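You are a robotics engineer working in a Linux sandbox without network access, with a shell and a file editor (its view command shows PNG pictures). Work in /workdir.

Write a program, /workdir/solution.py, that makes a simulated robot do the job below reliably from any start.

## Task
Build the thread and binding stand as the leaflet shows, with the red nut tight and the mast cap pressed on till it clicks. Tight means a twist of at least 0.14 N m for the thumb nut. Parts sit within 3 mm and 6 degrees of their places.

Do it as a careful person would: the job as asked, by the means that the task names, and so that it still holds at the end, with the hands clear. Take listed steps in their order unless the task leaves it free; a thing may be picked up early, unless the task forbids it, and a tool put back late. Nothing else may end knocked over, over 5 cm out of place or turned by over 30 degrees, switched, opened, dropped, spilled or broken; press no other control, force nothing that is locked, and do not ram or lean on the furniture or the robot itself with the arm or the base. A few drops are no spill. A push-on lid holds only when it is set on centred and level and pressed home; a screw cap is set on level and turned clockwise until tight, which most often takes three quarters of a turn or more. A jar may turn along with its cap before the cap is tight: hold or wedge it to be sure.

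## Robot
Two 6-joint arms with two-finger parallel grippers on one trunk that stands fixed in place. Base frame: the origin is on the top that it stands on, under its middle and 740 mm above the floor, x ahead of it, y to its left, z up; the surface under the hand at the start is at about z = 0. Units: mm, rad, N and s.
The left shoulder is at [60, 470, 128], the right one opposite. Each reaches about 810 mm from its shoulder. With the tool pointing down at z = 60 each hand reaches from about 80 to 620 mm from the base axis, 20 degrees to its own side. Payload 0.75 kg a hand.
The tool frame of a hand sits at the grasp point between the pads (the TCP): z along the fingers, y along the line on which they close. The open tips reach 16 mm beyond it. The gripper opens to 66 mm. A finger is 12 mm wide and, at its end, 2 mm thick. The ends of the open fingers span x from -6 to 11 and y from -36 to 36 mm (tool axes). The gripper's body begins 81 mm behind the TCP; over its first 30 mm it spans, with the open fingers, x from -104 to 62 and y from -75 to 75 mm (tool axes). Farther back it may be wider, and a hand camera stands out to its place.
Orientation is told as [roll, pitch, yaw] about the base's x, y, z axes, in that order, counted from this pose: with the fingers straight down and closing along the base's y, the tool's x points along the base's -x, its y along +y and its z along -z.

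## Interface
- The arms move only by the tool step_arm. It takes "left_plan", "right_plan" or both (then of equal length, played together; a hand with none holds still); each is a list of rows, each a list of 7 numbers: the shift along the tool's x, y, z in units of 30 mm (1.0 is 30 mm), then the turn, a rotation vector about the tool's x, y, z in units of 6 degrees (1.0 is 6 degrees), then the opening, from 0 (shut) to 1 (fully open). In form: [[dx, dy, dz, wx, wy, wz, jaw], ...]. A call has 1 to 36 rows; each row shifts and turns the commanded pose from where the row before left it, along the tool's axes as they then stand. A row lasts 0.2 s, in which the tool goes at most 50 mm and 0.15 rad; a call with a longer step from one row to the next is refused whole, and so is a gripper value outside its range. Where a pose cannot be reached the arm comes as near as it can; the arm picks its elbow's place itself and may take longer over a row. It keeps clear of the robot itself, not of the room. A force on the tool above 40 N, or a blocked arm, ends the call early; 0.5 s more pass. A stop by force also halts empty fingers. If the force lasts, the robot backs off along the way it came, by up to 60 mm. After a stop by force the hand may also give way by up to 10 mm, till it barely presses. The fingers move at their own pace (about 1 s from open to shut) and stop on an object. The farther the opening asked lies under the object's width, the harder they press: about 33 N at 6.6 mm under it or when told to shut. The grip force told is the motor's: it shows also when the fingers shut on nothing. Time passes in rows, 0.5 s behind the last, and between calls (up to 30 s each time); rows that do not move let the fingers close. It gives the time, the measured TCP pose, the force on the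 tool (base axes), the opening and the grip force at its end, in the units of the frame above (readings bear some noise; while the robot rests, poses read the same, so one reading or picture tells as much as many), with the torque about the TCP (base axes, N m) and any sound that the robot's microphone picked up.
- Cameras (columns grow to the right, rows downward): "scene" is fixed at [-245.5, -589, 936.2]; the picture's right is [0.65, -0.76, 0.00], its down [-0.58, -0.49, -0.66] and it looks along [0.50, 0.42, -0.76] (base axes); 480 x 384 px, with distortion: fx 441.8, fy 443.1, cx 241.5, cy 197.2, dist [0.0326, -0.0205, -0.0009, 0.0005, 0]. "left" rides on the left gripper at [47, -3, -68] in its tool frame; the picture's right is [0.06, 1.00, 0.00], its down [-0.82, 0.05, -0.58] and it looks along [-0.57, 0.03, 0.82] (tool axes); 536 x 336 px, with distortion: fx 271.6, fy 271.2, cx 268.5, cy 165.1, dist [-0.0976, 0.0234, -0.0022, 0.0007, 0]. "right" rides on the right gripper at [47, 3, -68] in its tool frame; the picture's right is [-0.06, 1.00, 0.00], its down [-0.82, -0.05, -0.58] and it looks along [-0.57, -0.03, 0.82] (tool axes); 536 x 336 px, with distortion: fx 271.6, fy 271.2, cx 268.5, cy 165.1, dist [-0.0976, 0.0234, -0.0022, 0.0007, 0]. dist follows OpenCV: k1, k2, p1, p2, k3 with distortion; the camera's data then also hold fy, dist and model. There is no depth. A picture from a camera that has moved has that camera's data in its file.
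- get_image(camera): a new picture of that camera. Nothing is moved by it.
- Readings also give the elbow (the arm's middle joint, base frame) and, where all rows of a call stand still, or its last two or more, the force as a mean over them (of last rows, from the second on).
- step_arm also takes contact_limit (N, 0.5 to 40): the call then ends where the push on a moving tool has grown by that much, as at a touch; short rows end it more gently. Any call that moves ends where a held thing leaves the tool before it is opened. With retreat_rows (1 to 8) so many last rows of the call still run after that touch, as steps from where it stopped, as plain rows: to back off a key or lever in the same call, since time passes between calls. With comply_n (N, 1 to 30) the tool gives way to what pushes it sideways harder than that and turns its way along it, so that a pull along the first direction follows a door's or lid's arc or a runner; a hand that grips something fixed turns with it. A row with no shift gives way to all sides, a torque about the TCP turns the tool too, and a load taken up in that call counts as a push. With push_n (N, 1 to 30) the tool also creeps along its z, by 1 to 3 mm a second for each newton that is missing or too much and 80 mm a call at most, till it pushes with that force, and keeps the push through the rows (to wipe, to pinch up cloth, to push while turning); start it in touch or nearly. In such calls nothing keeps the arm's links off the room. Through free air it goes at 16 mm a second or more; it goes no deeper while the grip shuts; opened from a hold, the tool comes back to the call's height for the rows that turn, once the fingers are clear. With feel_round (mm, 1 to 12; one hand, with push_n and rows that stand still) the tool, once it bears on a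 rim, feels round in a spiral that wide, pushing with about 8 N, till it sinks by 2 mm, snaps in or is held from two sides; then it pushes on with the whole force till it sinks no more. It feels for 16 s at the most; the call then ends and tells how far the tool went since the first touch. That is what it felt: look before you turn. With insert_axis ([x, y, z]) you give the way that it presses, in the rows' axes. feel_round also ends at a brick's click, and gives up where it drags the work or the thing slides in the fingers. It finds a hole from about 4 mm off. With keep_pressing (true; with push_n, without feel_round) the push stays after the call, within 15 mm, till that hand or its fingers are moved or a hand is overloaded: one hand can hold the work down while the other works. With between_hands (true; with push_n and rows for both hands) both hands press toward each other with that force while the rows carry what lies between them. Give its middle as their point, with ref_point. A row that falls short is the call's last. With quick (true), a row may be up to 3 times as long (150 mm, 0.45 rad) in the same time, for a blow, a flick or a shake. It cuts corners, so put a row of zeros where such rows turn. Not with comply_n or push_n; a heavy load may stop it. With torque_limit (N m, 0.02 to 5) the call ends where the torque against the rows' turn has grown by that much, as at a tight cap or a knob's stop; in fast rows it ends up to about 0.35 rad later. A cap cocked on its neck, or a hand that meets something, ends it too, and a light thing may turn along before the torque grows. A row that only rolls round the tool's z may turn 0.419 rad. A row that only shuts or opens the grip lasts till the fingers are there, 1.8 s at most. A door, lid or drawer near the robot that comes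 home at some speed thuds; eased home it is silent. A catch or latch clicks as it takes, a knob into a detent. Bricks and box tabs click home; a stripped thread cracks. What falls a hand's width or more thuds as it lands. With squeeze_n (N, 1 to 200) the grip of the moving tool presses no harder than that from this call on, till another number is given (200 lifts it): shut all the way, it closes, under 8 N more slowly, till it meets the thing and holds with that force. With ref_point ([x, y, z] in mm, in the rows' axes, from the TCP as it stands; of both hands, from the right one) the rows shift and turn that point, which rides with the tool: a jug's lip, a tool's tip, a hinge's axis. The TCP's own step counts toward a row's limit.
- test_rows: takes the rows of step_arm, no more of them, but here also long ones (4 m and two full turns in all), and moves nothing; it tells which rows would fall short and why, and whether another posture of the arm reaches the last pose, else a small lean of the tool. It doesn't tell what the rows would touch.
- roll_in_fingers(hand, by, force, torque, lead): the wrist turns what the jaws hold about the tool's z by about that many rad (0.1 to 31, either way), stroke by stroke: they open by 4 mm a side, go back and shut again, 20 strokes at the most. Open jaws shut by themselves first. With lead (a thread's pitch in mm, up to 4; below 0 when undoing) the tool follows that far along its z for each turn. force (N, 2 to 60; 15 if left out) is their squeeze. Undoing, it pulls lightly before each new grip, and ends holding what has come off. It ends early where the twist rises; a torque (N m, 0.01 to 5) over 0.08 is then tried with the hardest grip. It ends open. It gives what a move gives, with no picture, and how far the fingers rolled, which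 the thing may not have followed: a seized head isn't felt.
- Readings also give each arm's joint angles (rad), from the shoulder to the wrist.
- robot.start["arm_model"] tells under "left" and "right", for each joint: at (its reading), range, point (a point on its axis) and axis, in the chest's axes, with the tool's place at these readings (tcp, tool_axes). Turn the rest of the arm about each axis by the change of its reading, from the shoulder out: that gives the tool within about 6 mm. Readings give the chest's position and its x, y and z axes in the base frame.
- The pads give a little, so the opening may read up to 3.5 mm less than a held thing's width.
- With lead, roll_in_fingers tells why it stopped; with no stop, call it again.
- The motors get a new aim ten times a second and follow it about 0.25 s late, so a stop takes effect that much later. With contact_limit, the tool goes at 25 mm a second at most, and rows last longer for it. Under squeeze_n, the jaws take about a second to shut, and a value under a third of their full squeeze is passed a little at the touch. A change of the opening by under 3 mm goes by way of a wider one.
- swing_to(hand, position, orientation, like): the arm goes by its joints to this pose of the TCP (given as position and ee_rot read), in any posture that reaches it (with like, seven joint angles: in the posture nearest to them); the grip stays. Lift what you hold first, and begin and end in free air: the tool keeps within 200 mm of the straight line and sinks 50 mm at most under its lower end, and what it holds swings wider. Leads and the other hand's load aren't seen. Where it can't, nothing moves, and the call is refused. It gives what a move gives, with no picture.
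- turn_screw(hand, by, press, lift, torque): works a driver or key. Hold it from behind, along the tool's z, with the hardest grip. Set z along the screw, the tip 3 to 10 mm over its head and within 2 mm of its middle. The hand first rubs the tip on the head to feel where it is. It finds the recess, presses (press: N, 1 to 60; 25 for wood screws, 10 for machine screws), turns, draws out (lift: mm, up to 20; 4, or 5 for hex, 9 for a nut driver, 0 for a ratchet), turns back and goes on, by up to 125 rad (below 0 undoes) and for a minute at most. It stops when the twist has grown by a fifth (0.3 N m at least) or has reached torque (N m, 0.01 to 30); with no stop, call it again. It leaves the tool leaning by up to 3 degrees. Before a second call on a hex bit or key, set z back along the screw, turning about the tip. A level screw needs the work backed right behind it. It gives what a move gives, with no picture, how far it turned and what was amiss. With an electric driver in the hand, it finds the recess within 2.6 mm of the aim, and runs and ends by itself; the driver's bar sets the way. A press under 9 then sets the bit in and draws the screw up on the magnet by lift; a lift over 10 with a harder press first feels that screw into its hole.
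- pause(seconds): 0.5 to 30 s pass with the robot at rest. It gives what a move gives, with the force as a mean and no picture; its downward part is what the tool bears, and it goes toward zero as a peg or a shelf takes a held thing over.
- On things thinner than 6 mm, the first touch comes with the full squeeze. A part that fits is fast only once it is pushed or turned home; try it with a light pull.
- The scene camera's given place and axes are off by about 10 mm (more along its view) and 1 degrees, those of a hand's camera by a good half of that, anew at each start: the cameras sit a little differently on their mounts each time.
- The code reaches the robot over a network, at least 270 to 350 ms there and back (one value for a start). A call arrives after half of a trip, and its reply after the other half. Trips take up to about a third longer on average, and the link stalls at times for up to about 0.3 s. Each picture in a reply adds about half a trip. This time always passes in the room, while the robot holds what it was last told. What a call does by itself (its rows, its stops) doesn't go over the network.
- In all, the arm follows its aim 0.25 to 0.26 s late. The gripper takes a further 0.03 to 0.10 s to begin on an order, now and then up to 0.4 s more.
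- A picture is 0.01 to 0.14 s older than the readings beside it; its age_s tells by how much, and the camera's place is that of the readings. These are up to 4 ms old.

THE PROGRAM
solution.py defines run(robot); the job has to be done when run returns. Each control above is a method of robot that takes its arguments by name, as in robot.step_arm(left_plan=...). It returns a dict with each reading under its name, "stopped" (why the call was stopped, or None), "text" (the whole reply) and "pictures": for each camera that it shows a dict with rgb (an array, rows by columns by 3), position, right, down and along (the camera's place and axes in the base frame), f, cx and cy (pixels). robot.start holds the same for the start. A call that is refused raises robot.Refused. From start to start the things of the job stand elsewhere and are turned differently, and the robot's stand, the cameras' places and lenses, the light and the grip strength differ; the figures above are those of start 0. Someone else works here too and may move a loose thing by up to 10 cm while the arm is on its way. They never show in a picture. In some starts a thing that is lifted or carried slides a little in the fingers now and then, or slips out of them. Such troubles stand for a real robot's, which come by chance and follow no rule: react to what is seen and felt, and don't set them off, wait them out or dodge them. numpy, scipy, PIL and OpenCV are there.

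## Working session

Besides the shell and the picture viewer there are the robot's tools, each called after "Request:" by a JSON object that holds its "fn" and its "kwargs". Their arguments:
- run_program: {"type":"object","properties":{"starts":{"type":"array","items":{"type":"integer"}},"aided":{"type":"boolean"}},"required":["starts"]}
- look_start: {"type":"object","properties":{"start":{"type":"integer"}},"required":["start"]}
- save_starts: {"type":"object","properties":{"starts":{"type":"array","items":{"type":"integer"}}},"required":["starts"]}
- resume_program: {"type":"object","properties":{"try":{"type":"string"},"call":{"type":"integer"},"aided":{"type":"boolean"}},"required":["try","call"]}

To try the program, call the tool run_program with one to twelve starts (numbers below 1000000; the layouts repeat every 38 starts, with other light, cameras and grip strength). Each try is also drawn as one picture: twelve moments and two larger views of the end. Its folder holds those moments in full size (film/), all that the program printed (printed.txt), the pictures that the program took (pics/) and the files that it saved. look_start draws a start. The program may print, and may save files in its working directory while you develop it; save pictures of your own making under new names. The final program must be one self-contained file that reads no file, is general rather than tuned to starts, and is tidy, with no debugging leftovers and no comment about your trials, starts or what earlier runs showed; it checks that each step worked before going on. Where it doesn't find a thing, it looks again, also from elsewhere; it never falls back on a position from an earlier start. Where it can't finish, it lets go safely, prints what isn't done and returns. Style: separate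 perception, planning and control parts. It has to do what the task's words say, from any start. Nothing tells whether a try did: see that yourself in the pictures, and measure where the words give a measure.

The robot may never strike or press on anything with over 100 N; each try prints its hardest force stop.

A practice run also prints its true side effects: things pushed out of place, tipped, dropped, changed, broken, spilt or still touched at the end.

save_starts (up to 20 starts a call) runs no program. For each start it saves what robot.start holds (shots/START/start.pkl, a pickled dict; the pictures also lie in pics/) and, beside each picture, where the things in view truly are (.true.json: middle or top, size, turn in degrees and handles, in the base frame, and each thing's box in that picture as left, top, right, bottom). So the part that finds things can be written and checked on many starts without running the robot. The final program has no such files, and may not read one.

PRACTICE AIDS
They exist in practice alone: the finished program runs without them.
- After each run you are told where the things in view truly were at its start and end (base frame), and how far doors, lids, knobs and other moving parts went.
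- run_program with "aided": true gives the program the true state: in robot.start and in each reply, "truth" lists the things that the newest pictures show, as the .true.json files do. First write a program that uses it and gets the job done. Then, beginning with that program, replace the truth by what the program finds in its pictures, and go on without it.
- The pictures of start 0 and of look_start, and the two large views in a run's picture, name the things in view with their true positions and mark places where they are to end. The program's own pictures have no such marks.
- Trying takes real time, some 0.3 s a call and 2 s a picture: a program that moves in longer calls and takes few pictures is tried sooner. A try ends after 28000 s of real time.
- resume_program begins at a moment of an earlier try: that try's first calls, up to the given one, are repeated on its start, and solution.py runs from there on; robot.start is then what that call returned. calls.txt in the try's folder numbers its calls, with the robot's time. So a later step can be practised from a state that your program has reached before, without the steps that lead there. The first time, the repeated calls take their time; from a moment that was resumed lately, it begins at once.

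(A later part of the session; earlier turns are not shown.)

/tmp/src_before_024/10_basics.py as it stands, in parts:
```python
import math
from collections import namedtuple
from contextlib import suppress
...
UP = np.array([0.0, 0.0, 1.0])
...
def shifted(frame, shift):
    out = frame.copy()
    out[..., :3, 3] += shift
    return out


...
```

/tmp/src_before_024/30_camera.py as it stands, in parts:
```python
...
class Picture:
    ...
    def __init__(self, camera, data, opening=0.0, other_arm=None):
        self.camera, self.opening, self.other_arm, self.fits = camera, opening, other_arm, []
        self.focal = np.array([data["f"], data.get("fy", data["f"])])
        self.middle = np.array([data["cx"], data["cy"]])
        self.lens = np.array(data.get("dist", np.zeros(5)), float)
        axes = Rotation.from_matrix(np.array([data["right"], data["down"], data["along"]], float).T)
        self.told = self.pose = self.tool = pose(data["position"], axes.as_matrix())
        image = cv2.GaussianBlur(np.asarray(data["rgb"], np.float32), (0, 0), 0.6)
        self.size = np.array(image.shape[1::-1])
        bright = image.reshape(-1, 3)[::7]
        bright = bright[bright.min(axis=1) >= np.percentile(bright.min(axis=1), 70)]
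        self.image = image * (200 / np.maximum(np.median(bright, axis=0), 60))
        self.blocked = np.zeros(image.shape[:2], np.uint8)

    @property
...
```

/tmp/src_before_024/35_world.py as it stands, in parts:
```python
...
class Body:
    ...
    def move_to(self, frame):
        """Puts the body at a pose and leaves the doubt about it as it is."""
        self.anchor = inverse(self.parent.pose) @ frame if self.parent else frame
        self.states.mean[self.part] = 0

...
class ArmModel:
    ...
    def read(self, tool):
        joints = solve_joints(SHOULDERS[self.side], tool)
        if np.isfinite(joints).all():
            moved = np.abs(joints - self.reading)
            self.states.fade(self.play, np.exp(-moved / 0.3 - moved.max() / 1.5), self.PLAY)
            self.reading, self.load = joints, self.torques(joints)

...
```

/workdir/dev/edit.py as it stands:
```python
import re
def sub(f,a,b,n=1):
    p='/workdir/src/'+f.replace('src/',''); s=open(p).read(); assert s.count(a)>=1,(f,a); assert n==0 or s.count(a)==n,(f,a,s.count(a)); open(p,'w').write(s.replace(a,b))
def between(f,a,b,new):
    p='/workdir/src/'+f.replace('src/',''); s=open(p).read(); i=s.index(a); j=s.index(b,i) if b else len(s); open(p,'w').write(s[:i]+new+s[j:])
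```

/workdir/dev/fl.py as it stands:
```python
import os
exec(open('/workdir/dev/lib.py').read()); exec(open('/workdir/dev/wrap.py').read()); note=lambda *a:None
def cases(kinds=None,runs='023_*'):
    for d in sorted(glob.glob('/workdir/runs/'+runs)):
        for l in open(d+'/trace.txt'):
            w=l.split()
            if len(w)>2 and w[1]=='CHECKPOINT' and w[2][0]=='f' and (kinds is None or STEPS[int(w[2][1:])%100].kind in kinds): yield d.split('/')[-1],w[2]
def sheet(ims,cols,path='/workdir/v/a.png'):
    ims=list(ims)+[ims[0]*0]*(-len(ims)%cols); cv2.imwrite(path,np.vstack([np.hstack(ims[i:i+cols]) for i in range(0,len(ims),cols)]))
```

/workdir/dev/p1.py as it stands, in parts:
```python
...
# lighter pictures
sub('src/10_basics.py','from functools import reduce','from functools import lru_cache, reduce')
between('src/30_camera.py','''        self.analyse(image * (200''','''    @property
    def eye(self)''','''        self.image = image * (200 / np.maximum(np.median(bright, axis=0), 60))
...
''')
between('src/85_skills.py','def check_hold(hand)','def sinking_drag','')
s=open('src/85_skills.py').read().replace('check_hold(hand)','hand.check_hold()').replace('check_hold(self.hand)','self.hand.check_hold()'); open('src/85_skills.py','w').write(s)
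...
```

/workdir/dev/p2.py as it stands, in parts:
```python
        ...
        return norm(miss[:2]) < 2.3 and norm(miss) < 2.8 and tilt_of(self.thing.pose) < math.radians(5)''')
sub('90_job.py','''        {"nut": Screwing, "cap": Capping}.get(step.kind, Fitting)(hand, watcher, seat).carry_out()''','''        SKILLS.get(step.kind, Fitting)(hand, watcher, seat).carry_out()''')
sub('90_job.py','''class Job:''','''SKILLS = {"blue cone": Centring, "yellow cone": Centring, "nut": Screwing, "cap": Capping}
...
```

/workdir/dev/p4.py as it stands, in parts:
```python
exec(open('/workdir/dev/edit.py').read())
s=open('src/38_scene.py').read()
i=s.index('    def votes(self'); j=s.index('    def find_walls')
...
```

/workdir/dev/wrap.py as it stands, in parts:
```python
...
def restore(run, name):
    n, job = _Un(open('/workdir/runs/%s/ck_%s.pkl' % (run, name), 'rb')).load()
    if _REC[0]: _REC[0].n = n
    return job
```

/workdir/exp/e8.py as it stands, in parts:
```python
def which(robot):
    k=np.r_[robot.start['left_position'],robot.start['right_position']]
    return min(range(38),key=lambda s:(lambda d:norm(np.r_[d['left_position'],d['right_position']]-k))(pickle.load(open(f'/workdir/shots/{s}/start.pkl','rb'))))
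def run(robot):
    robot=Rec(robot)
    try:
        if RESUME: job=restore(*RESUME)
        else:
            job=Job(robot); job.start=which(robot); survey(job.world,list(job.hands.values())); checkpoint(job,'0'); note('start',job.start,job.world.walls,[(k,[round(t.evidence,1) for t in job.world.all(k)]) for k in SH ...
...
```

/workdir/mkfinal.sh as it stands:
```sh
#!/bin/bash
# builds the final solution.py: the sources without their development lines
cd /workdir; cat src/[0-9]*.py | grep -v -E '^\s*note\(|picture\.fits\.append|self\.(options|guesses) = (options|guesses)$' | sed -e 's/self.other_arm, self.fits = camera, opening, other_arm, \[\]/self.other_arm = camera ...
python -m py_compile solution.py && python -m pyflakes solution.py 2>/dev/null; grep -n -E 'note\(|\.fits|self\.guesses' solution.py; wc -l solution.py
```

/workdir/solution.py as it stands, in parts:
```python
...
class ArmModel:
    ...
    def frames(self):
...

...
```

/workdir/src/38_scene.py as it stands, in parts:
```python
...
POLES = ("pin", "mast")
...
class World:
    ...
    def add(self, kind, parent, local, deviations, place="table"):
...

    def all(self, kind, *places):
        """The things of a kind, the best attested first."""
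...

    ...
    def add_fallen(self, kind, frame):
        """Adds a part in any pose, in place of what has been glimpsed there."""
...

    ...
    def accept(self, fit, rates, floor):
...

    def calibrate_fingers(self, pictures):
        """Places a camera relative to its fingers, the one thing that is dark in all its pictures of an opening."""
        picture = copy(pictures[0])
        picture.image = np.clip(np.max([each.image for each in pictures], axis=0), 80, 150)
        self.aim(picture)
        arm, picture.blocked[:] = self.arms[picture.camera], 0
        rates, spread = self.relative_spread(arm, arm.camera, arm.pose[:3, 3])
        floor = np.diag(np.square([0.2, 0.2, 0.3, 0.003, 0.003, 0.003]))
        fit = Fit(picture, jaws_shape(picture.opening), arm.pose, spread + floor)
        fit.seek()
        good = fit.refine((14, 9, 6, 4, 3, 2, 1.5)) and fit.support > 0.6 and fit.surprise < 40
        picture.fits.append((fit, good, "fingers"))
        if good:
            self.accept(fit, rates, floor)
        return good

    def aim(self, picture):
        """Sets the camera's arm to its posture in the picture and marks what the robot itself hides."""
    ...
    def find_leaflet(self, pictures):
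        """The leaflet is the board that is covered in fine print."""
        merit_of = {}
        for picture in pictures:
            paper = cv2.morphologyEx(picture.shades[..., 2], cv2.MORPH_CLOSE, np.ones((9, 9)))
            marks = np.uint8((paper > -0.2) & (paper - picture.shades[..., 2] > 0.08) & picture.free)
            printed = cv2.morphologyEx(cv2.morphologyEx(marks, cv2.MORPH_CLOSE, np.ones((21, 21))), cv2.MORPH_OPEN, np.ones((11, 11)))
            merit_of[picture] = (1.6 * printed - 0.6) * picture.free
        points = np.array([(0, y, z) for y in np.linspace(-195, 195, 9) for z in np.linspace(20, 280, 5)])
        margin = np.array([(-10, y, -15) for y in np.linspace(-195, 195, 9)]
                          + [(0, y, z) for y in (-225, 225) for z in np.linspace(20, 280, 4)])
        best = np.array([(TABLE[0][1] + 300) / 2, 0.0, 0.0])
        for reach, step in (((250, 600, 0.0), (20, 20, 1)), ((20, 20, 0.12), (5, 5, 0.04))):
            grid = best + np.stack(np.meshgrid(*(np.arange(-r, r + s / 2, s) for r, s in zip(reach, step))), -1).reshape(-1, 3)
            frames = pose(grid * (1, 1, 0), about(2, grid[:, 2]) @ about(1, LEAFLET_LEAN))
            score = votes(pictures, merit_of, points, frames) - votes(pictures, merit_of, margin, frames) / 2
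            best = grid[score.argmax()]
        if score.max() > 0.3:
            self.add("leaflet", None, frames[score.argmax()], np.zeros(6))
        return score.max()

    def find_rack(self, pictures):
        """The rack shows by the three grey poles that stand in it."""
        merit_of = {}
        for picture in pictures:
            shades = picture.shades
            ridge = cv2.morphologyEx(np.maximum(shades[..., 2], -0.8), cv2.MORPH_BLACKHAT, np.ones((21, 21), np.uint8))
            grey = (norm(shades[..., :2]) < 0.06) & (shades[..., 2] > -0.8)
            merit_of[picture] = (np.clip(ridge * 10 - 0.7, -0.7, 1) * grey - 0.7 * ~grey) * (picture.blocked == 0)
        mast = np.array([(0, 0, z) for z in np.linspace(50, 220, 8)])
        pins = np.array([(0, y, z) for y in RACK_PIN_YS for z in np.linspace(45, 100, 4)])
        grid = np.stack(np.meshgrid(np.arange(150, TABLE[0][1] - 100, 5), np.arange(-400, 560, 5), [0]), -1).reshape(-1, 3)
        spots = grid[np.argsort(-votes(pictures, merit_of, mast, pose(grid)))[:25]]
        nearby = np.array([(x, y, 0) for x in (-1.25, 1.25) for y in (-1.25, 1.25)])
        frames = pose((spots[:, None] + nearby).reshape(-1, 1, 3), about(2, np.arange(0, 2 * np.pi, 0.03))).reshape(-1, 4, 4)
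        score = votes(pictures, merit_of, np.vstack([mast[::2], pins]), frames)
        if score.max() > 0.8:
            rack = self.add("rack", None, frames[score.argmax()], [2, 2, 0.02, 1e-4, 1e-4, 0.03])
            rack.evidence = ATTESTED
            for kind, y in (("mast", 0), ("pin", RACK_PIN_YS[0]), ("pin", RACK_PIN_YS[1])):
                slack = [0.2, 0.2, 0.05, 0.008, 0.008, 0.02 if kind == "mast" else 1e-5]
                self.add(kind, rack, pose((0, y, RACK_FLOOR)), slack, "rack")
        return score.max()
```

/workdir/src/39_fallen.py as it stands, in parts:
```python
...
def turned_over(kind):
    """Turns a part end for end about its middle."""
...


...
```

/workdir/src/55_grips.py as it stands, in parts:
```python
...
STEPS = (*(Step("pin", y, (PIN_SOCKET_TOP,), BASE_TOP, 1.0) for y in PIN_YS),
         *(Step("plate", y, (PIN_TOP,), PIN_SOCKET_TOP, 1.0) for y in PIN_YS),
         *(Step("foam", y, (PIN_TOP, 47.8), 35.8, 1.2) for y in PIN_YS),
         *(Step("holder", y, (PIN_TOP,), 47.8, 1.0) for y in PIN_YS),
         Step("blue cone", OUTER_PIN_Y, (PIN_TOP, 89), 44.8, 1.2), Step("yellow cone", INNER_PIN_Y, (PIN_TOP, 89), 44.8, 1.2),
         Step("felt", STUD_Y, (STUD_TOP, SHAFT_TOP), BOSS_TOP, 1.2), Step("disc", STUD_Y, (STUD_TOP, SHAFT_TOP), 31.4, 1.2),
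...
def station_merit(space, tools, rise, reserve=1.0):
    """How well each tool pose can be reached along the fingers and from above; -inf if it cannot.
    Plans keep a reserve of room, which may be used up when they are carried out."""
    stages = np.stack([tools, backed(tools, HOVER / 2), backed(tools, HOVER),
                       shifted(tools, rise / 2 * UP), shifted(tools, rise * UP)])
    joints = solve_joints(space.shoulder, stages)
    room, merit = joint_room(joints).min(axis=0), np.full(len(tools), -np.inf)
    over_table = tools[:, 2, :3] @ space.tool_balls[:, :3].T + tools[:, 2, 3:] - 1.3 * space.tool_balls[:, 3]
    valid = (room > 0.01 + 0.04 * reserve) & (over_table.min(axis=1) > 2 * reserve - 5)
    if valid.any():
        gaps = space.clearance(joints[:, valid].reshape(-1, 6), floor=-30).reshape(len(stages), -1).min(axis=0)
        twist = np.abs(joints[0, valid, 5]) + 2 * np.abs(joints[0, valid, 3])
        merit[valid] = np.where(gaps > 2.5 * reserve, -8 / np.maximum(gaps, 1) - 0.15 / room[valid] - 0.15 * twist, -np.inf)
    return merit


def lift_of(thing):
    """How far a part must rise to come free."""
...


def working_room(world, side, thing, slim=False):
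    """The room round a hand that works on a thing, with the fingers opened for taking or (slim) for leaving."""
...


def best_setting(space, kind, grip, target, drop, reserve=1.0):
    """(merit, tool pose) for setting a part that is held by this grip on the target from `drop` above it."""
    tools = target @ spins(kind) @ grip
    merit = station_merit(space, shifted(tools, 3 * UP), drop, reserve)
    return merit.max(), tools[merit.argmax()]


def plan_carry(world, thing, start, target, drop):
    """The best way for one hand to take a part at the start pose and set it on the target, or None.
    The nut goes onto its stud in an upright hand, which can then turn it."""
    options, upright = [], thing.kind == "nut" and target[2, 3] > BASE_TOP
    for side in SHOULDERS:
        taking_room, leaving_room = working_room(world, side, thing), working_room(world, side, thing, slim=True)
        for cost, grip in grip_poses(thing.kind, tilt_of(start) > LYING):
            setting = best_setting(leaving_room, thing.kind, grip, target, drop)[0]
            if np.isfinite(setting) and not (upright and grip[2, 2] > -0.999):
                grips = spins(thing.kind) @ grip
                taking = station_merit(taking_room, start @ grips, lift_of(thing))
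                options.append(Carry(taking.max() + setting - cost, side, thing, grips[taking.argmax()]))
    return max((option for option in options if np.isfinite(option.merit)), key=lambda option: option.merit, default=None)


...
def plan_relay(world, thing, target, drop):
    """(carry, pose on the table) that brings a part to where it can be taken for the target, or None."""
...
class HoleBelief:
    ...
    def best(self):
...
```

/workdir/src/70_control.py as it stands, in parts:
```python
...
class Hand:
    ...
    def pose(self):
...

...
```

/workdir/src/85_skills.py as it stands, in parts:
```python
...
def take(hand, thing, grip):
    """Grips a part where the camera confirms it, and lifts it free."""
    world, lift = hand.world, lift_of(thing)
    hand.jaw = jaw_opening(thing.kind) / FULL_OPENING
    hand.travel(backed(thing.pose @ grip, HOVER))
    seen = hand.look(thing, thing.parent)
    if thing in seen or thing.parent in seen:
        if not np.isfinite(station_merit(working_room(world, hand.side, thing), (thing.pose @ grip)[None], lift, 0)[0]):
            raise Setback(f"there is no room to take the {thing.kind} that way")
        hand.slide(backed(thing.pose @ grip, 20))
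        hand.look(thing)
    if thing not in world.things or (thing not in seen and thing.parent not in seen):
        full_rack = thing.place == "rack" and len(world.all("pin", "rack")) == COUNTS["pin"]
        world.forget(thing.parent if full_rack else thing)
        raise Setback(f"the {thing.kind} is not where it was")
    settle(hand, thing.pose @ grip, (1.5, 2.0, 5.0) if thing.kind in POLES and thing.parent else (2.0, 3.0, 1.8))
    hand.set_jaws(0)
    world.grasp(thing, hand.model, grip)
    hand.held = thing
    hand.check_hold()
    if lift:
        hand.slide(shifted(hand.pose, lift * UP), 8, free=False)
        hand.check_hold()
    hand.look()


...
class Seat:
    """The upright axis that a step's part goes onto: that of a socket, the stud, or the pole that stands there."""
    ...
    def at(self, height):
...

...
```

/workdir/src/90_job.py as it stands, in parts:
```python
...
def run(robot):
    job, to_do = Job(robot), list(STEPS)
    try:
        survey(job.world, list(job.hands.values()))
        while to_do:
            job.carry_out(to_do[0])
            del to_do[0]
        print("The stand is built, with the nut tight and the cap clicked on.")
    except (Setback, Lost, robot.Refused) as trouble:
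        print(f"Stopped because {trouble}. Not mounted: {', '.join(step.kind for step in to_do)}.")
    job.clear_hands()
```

```bash
cd /workdir; export OMP_NUM_THREADS=1 OPENBLAS_NUM_THREADS=1; cat > /tmp/ed1.py <<'E'
exec(open('/workdir/dev/edit.py').read())
f='src/55_grips.py'
sub(f,"(over_table.min(axis=1) > 2 * reserve - 5)","(over_table.min(axis=1) > 2 * reserve - 1.5)")
sub(f,'''def best_setting(''','''def taking_merit(space, thing, tools, reserve=1.0):
    """How well a part can be taken from each tool pose; the fingertips may graze what it lies on."""
    return station_merit(space, shifted(tools, 4.5 * UP), lift_of(thing), reserve)


def best_setting(''')
sub(f,"taking = station_merit(taking_room, start @ grips, lift_of(thing))","taking = taking_merit(taking_room, thing, start @ grips)")
f='src/85_skills.py'
sub(f,"station_merit(working_room(world, hand.side, thing), (thing.pose @ grip)[None], lift, 0)[0]","taking_merit(working_room(world, hand.side, thing), thing, (thing.pose @ grip)[None], 0)[0]")
E
python /tmp/ed1.py; cat > /tmp/t1.py <<'E'
exec(open('/workdir/dev/fl.py').read())
for run,ck,i in (('024_start2','f110',10),('024_start31','f518',18),('024_start23','f100',0),('024_start2','f314',14),('024_start25','f600',0),('024_start31','f200',0),('024_start32','f100',0),('024_start33','f500',0),('024_start25','f116',16),('024_start26','f116',16),('023_start28','f0',0),('023_start28','f1',0),('023_start5','f0',0),('023_start6','f0',0),('023_start18','f0',0),('023_start16','f16',16),('023_start12','f16',16),('023_start22','f16',16),('023_start5','f16',16),('023_start17','f16',16)):
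    job=restore(run,ck); w=job.world; kind=job.kind; at=job.at[:3,3] if job.at.ndim>1 else job.at
    w.things=[t for t in w.things if not (t.kind in POLES and t.place=='table')]
    for t in w.all('rack'): t.evidence=4
    f=(PoleSearch if kind in POLES else ColourSearch)(w,job.pics,kind,at).best()
    w.add_fallen(kind,f.pose); th=w.things[-1]; seat=Seat(w,STEPS[i]); out=[]
    for flip in ((0,1) if kind=='pin' else (0,)):
        if flip: th.move_to(th.pose@turned_over('pin'))
        c=plan_carry(w,th,th.pose,seat.at(seat.step.seat),seat.drop)
        r=None
        if not c and kind not in POLES: r=plan_relay(w,th,seat.at(seat.step.seat),seat.drop)
        out.append((c and (c.side,round(c.merit,1)), r and round(r[0].merit,1)))
    print(run,ck,kind,th.position,th.pose[:3,2],out,flush=True)
E
python /tmp/t1.py
```

```text
024_start2 f110 felt [ 389.58 -195.47    3.16] [-0.01 -0.    1.  ] [(('right', np.float64(-2.5)), None)]
024_start31 f518 cap [ 253.48 -301.72   12.68] [-0.2   0.98 -0.01] [(('right', np.float64(-7.7)), None)]
024_start23 f100 pin [259.3   88.64  19.02] [ 0.89 -0.45  0.  ] [(('left', np.float64(-5.6)), None), (('left', np.float64(-5.4)), None)]
024_start2 f314 collar [290.66 -70.54  39.17] [ 0.02 -0.02  1.  ] [(None, None)]
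024_start25 f600 pin [382.25  56.05  18.99] [-1.    0.05 -0.  ] [(('left', np.float64(-5.9)), None), (None, None)]
024_start31 f200 pin [373.63 243.88   4.  ] [ 0.71 -0.71 -0.  ] [(('left', np.float64(-5.9)), None), (None, None)]
024_start32 f100 pin [438.82 130.75  40.15] [-0.89 -0.4  -0.21] [(None, None), (None, None)]
024_start33 f500 pin [228.24  89.22   3.98] [0.94 0.05 0.33] [(('left', np.float64(-4.7)), None), (('left', np.float64(-4.2)), None)]
024_start25 f116 mast [386.88  32.94  20.92] [-0.92  0.4   0.  ] [(('left', np.float64(-3.5)), None)]
024_start26 f116 mast [436.51 211.42  20.96] [-0.94 -0.33  0.  ] [(('left', np.float64(-3.3)), None)]
023_start28 f0 pin [288.37  62.19  18.95] [ 1.   -0.04  0.  ] [(('left', np.float64(-5.7)), None), (None, None)]
023_start28 f1 pin [ 353.36 -123.05   18.98] [-0.09  0.98  0.19] [(('right', np.float64(-5.2)), None), (('left', np.float64(-3.7)), None)]
023_start5 f0 pin [264.05  84.97  18.97] [ 0.92 -0.39  0.  ] [(('left', np.float64(-5.6)), None), (('left', np.float64(-5.4)), None)]
023_start6 f0 pin [339.78  71.28  18.99] [ 0.92 -0.39  0.  ] [(('left', np.float64(-5.6)), None), (('right', np.float64(-7.1)), None)]
023_start18 f0 pin [380.17  51.08  19.  ] [ 0.76 -0.62  0.18] [(('left', np.float64(-4.4)), None), (('right', np.float64(-3.6)), None)]
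023_start16 f16 mast [354.14  20.98  21.07] [-0.93 -0.37 -0.  ] [(('right', np.float64(-3.4)), None)]
023_start12 f16 mast [423.23 119.98  21.05] [-0.89 -0.46 -0.  ] [(('left', np.float64(-3.5)), None)]
023_start22 f16 mast [380.05 -25.15  20.98] [-0.86 -0.51  0.  ] [(('right', np.float64(-3.3)), None)]
023_start5 f16 mast [423.06 117.73  20.98] [-0.3  -0.95  0.  ] [(('right', np.float64(-5.5)), None)]
023_start17 f16 mast [464.78 118.08  38.16] [-0.89 -0.44 -0.09] [(('right', np.float64(-3.8)), None)]
```

```bash
cd /workdir; cat exp/e7.py; cat exp/tools.py; cat tr.sh; ls runs | tail -30; df -h /workdir | tail -1; du -sh runs; free -m
```

```text
exec(open('/workdir/exp/e8.py').read().split('def run')[0])
def run(robot):
    robot=Rec(robot)
    try:
        if RESUME: job=restore(*RESUME)
        else:
            job=Job(robot); job.done=0; job.start=which(robot); note('start',job.start); survey(job.world,list(job.hands.values())); checkpoint(job,'0'); note('start',job.start,job.world.walls,[(k,[round(t.evidence,1) for t in job.world.all(k)]) for k in SHAPES if job.world.all(k)])
        for i in (UNTIL.get(job.start,range(19)) if isinstance(UNTIL,dict) else range(UNTIL)):
            if i<job.done: continue
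            note('=====',i,STEPS[i].kind); job.carry_out(STEPS[i]); job.done=i+1; checkpoint(job,str(job.done))
        job.clear_hands()
        print('all done')
    except Exception as e: note('CRASH',traceback.format_exc()); print('crash',repr(e)[:100])
_follow=Hand.follow
def follow(self,postures,free=True,onward=False):
    q0=self.model.joints; b=self.bias.copy(); _follow(self,postures,free,onward); e=self.model.joints-postures[-1]
    d=self.pose[:3,3]-forward(self.model.shoulder,postures[-1])[:3,3]
    pickle.dump((self.side,q0,np.array(postures),self.sense.copy(),b,self.model.load,e,free and (self.held.kind if self.held else 'none')),open('moves.pkl','ab'))
    note('   move',self.side,len(postures),'err',d,'F',self.reply[self.side+'_ft_force'],self.model.opening)
Hand.follow=follow
def look(self,*subjects):
    p=self.picture(); seen=self.world.absorb(p,subjects); n=_REC[0].n
    cv2.imwrite('o_%03d.jpg'%n,show(p,2)); held=[(t.kind,t.local[:3,3],t.local[:2,2]*57) for t in self.world.things if t.place=='hand']
    note('   look',self.side,len(seen),'failed',[k for f,ok,k in p.fits if not ok and k[:3]!='new'],[k for f,ok,k in p.fits if ok and k[:3]=='new'],*(held[0] if held else ()))
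    return seen
Hand.look=look
_ti=Hand.take_in
def take_in(self,r):
    odd=[l for l in r['text'].split('\n') if l.split(':')[0] not in r and l.strip()]
    if odd or r['stopped']: note('  TEXT',r['stopped'],'|'.join(odd)[:500])
    return _ti(self,r)
Hand.take_in=take_in
def overlay(pic,fits,k=2):
    im=cv2.resize(np.clip(pic.image,0,255).astype(np.uint8)[...,::-1],None,fx=k,fy=k,interpolation=cv2.INTER_CUBIC)
    for f,ok,label in fits:
        if not len(f.local): continue
        U=pic.project(to_world(f.frame,f.local))
        for u in U[::2]: cv2.circle(im,tuple(((u+.5)*k*16-8).astype(int)),12,(255,0,255) if ok else (0,0,255),-1,cv2.LINE_AA,4)
        cv2.putText(im,label,tuple((U.mean(0)*k+[8,-8]).astype(int)),0,.5,(255,0,0),1)
    return im
def show(pic,k=1): return overlay(pic,[(f,ok,'%s %.2f %.0f'%(n,f.support,f.surprise)) for f,ok,n in pic.fits if ok or n[:3]!='new'],k)
#!/bin/bash
# tr.sh run : short trace
grep -v '   move\|   look\|^[0-9]* lined\|CHECKP' /workdir/runs/$1/trace.txt | cut -c1-${2:-230} | awk '{k=$0; sub(/^[0-9]+ /,"",k); if(k!=p) print; p=k}'
022_start1
022_start19
022_start2
022_start21
022_start29
022_start7
023_start0
023_start11
023_start12
023_start16
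023_start17
023_start18
023_start22
023_start28
023_start3
023_start5
023_start6
023_start8
024_start10
024_start13
024_start2
024_start23
024_start25
024_start26
024_start31
024_start32
024_start33
024_start35
024_start36
024_start4
/dev/vda        252G  9.5G   72G  12% /
6.8G	runs
               total        used        free      shared  buff/cache   available
Mem:            3987         383        3254          13         593        3604
Swap:              0           0           0
```

```bash
cd /workdir; export OMP_NUM_THREADS=1 OPENBLAS_NUM_THREADS=1; cp -r src /tmp/src_before_025; cat > /tmp/ed1.py <<'E'
exec(open('/workdir/dev/edit.py').read())
sub('10_basics.py','import math\nfrom collections','''"""Builds the thread and binding stand with two arms.

Perception fits the parts' shapes to the hand cameras' pictures and keeps all poses, with the arms'
reading errors, in one Kalman filter. Planning chooses grips, routes and viewpoints. Control moves the
hands: one threads a part on while the other watches, and each step is checked before the next.
"""
import math
from collections''')
f='38_scene.py'
sub(f,'''            self.add("leaflet", None, frames[score.argmax()], np.zeros(6))
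        return score.max()
''','''            self.add("leaflet", None, frames[score.argmax()], np.zeros(6))
''')
sub(f,'''slack, "rack")
        return score.max()
''','''slack, "rack")
''')
sub(f,'''            self.accept(fit, rates, floor)
        return good

    def aim''','''            self.accept(fit, rates, floor)

    def aim''')
sub('30_camera.py','''        self.blocked = np.zeros(image.shape[:2], np.uint8)
''','''        self.blocked = np.zeros(image.shape[:2], np.uint8)      # the pixels that the fingers take up
        self.free = self.blocked == 0                           # the pixels that nothing known accounts for
''')
sub('90_job.py','''    except (Setback, Lost, robot.Refused) as trouble:
''','''    except Exception as trouble:        # whatever stopped the job, the hands must let go and clear it
''')
E
python /tmp/ed1.py; ./mkfinal.sh; grep -n '^# [A-Z]' solution.py | head -40; awk 'length>140' solution.py | wc -l; python -m pyflakes solution.py; python - <<'E'
import ast,re
s=open('/workdir/solution.py').read(); t=ast.parse(s)
names=[n.name for n in ast.walk(t) if isinstance(n,(ast.FunctionDef,ast.ClassDef))]+[x.id for n in ast.walk(t) if isinstance(n,ast.Assign) for tg in n.targets for x in ast.walk(tg) if isinstance(x,ast.Name)]+[x.attr for x in ast.walk(t) if isinstance(x,ast.Attribute) and isinstance(x.ctx,ast.Store)]
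for n in sorted(set(names)):
    if len(re.findall(r'\b'+n+r'\b',s))<2: print('unused',n)
E
```

```text
2640 solution.py
21:# Geometry and kinematics (mm and rad; poses are 4 x 4 matrices in the base frame)
175:# Shapes of the parts (origin: middle of the underside, z up)
396:# A finger, from the middle of the closed jaws (tool axes): the edges that the hand's camera
419:# Slices of a finger (z, x from, x to, y from, y to, balls) and balls (x, y, z, radius), in tool axes
460:# Perception 1: pictures, and fitting a shape's edges to them
697:# Perception 2: one Kalman filter for the arms' reading errors and the poses of all things
869:# Perception 3: finding things by colour and following them by their edges
1272:# Perception 4: a part that has fallen, and may lie in any pose and on top of other things
1498:# Planning 1: free room and routes
1605:# Planning 2: the leaflet's steps, and how and with which hand to take each part
1608:# A part goes on the upright axis at y along the base. Heights are those of its underside: it can
1773:# Planning 3: where to look from
1817:# Control 1: moving a hand along true poses, against the joints' sag and friction
2057:# Control 2: looking round
2118:# Control 3: taking, carrying and letting go
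2225:# Control 4: fitting a part onto the stand
2486:# The job
2
unused tuple
python3.13: No module named pyflakes
```

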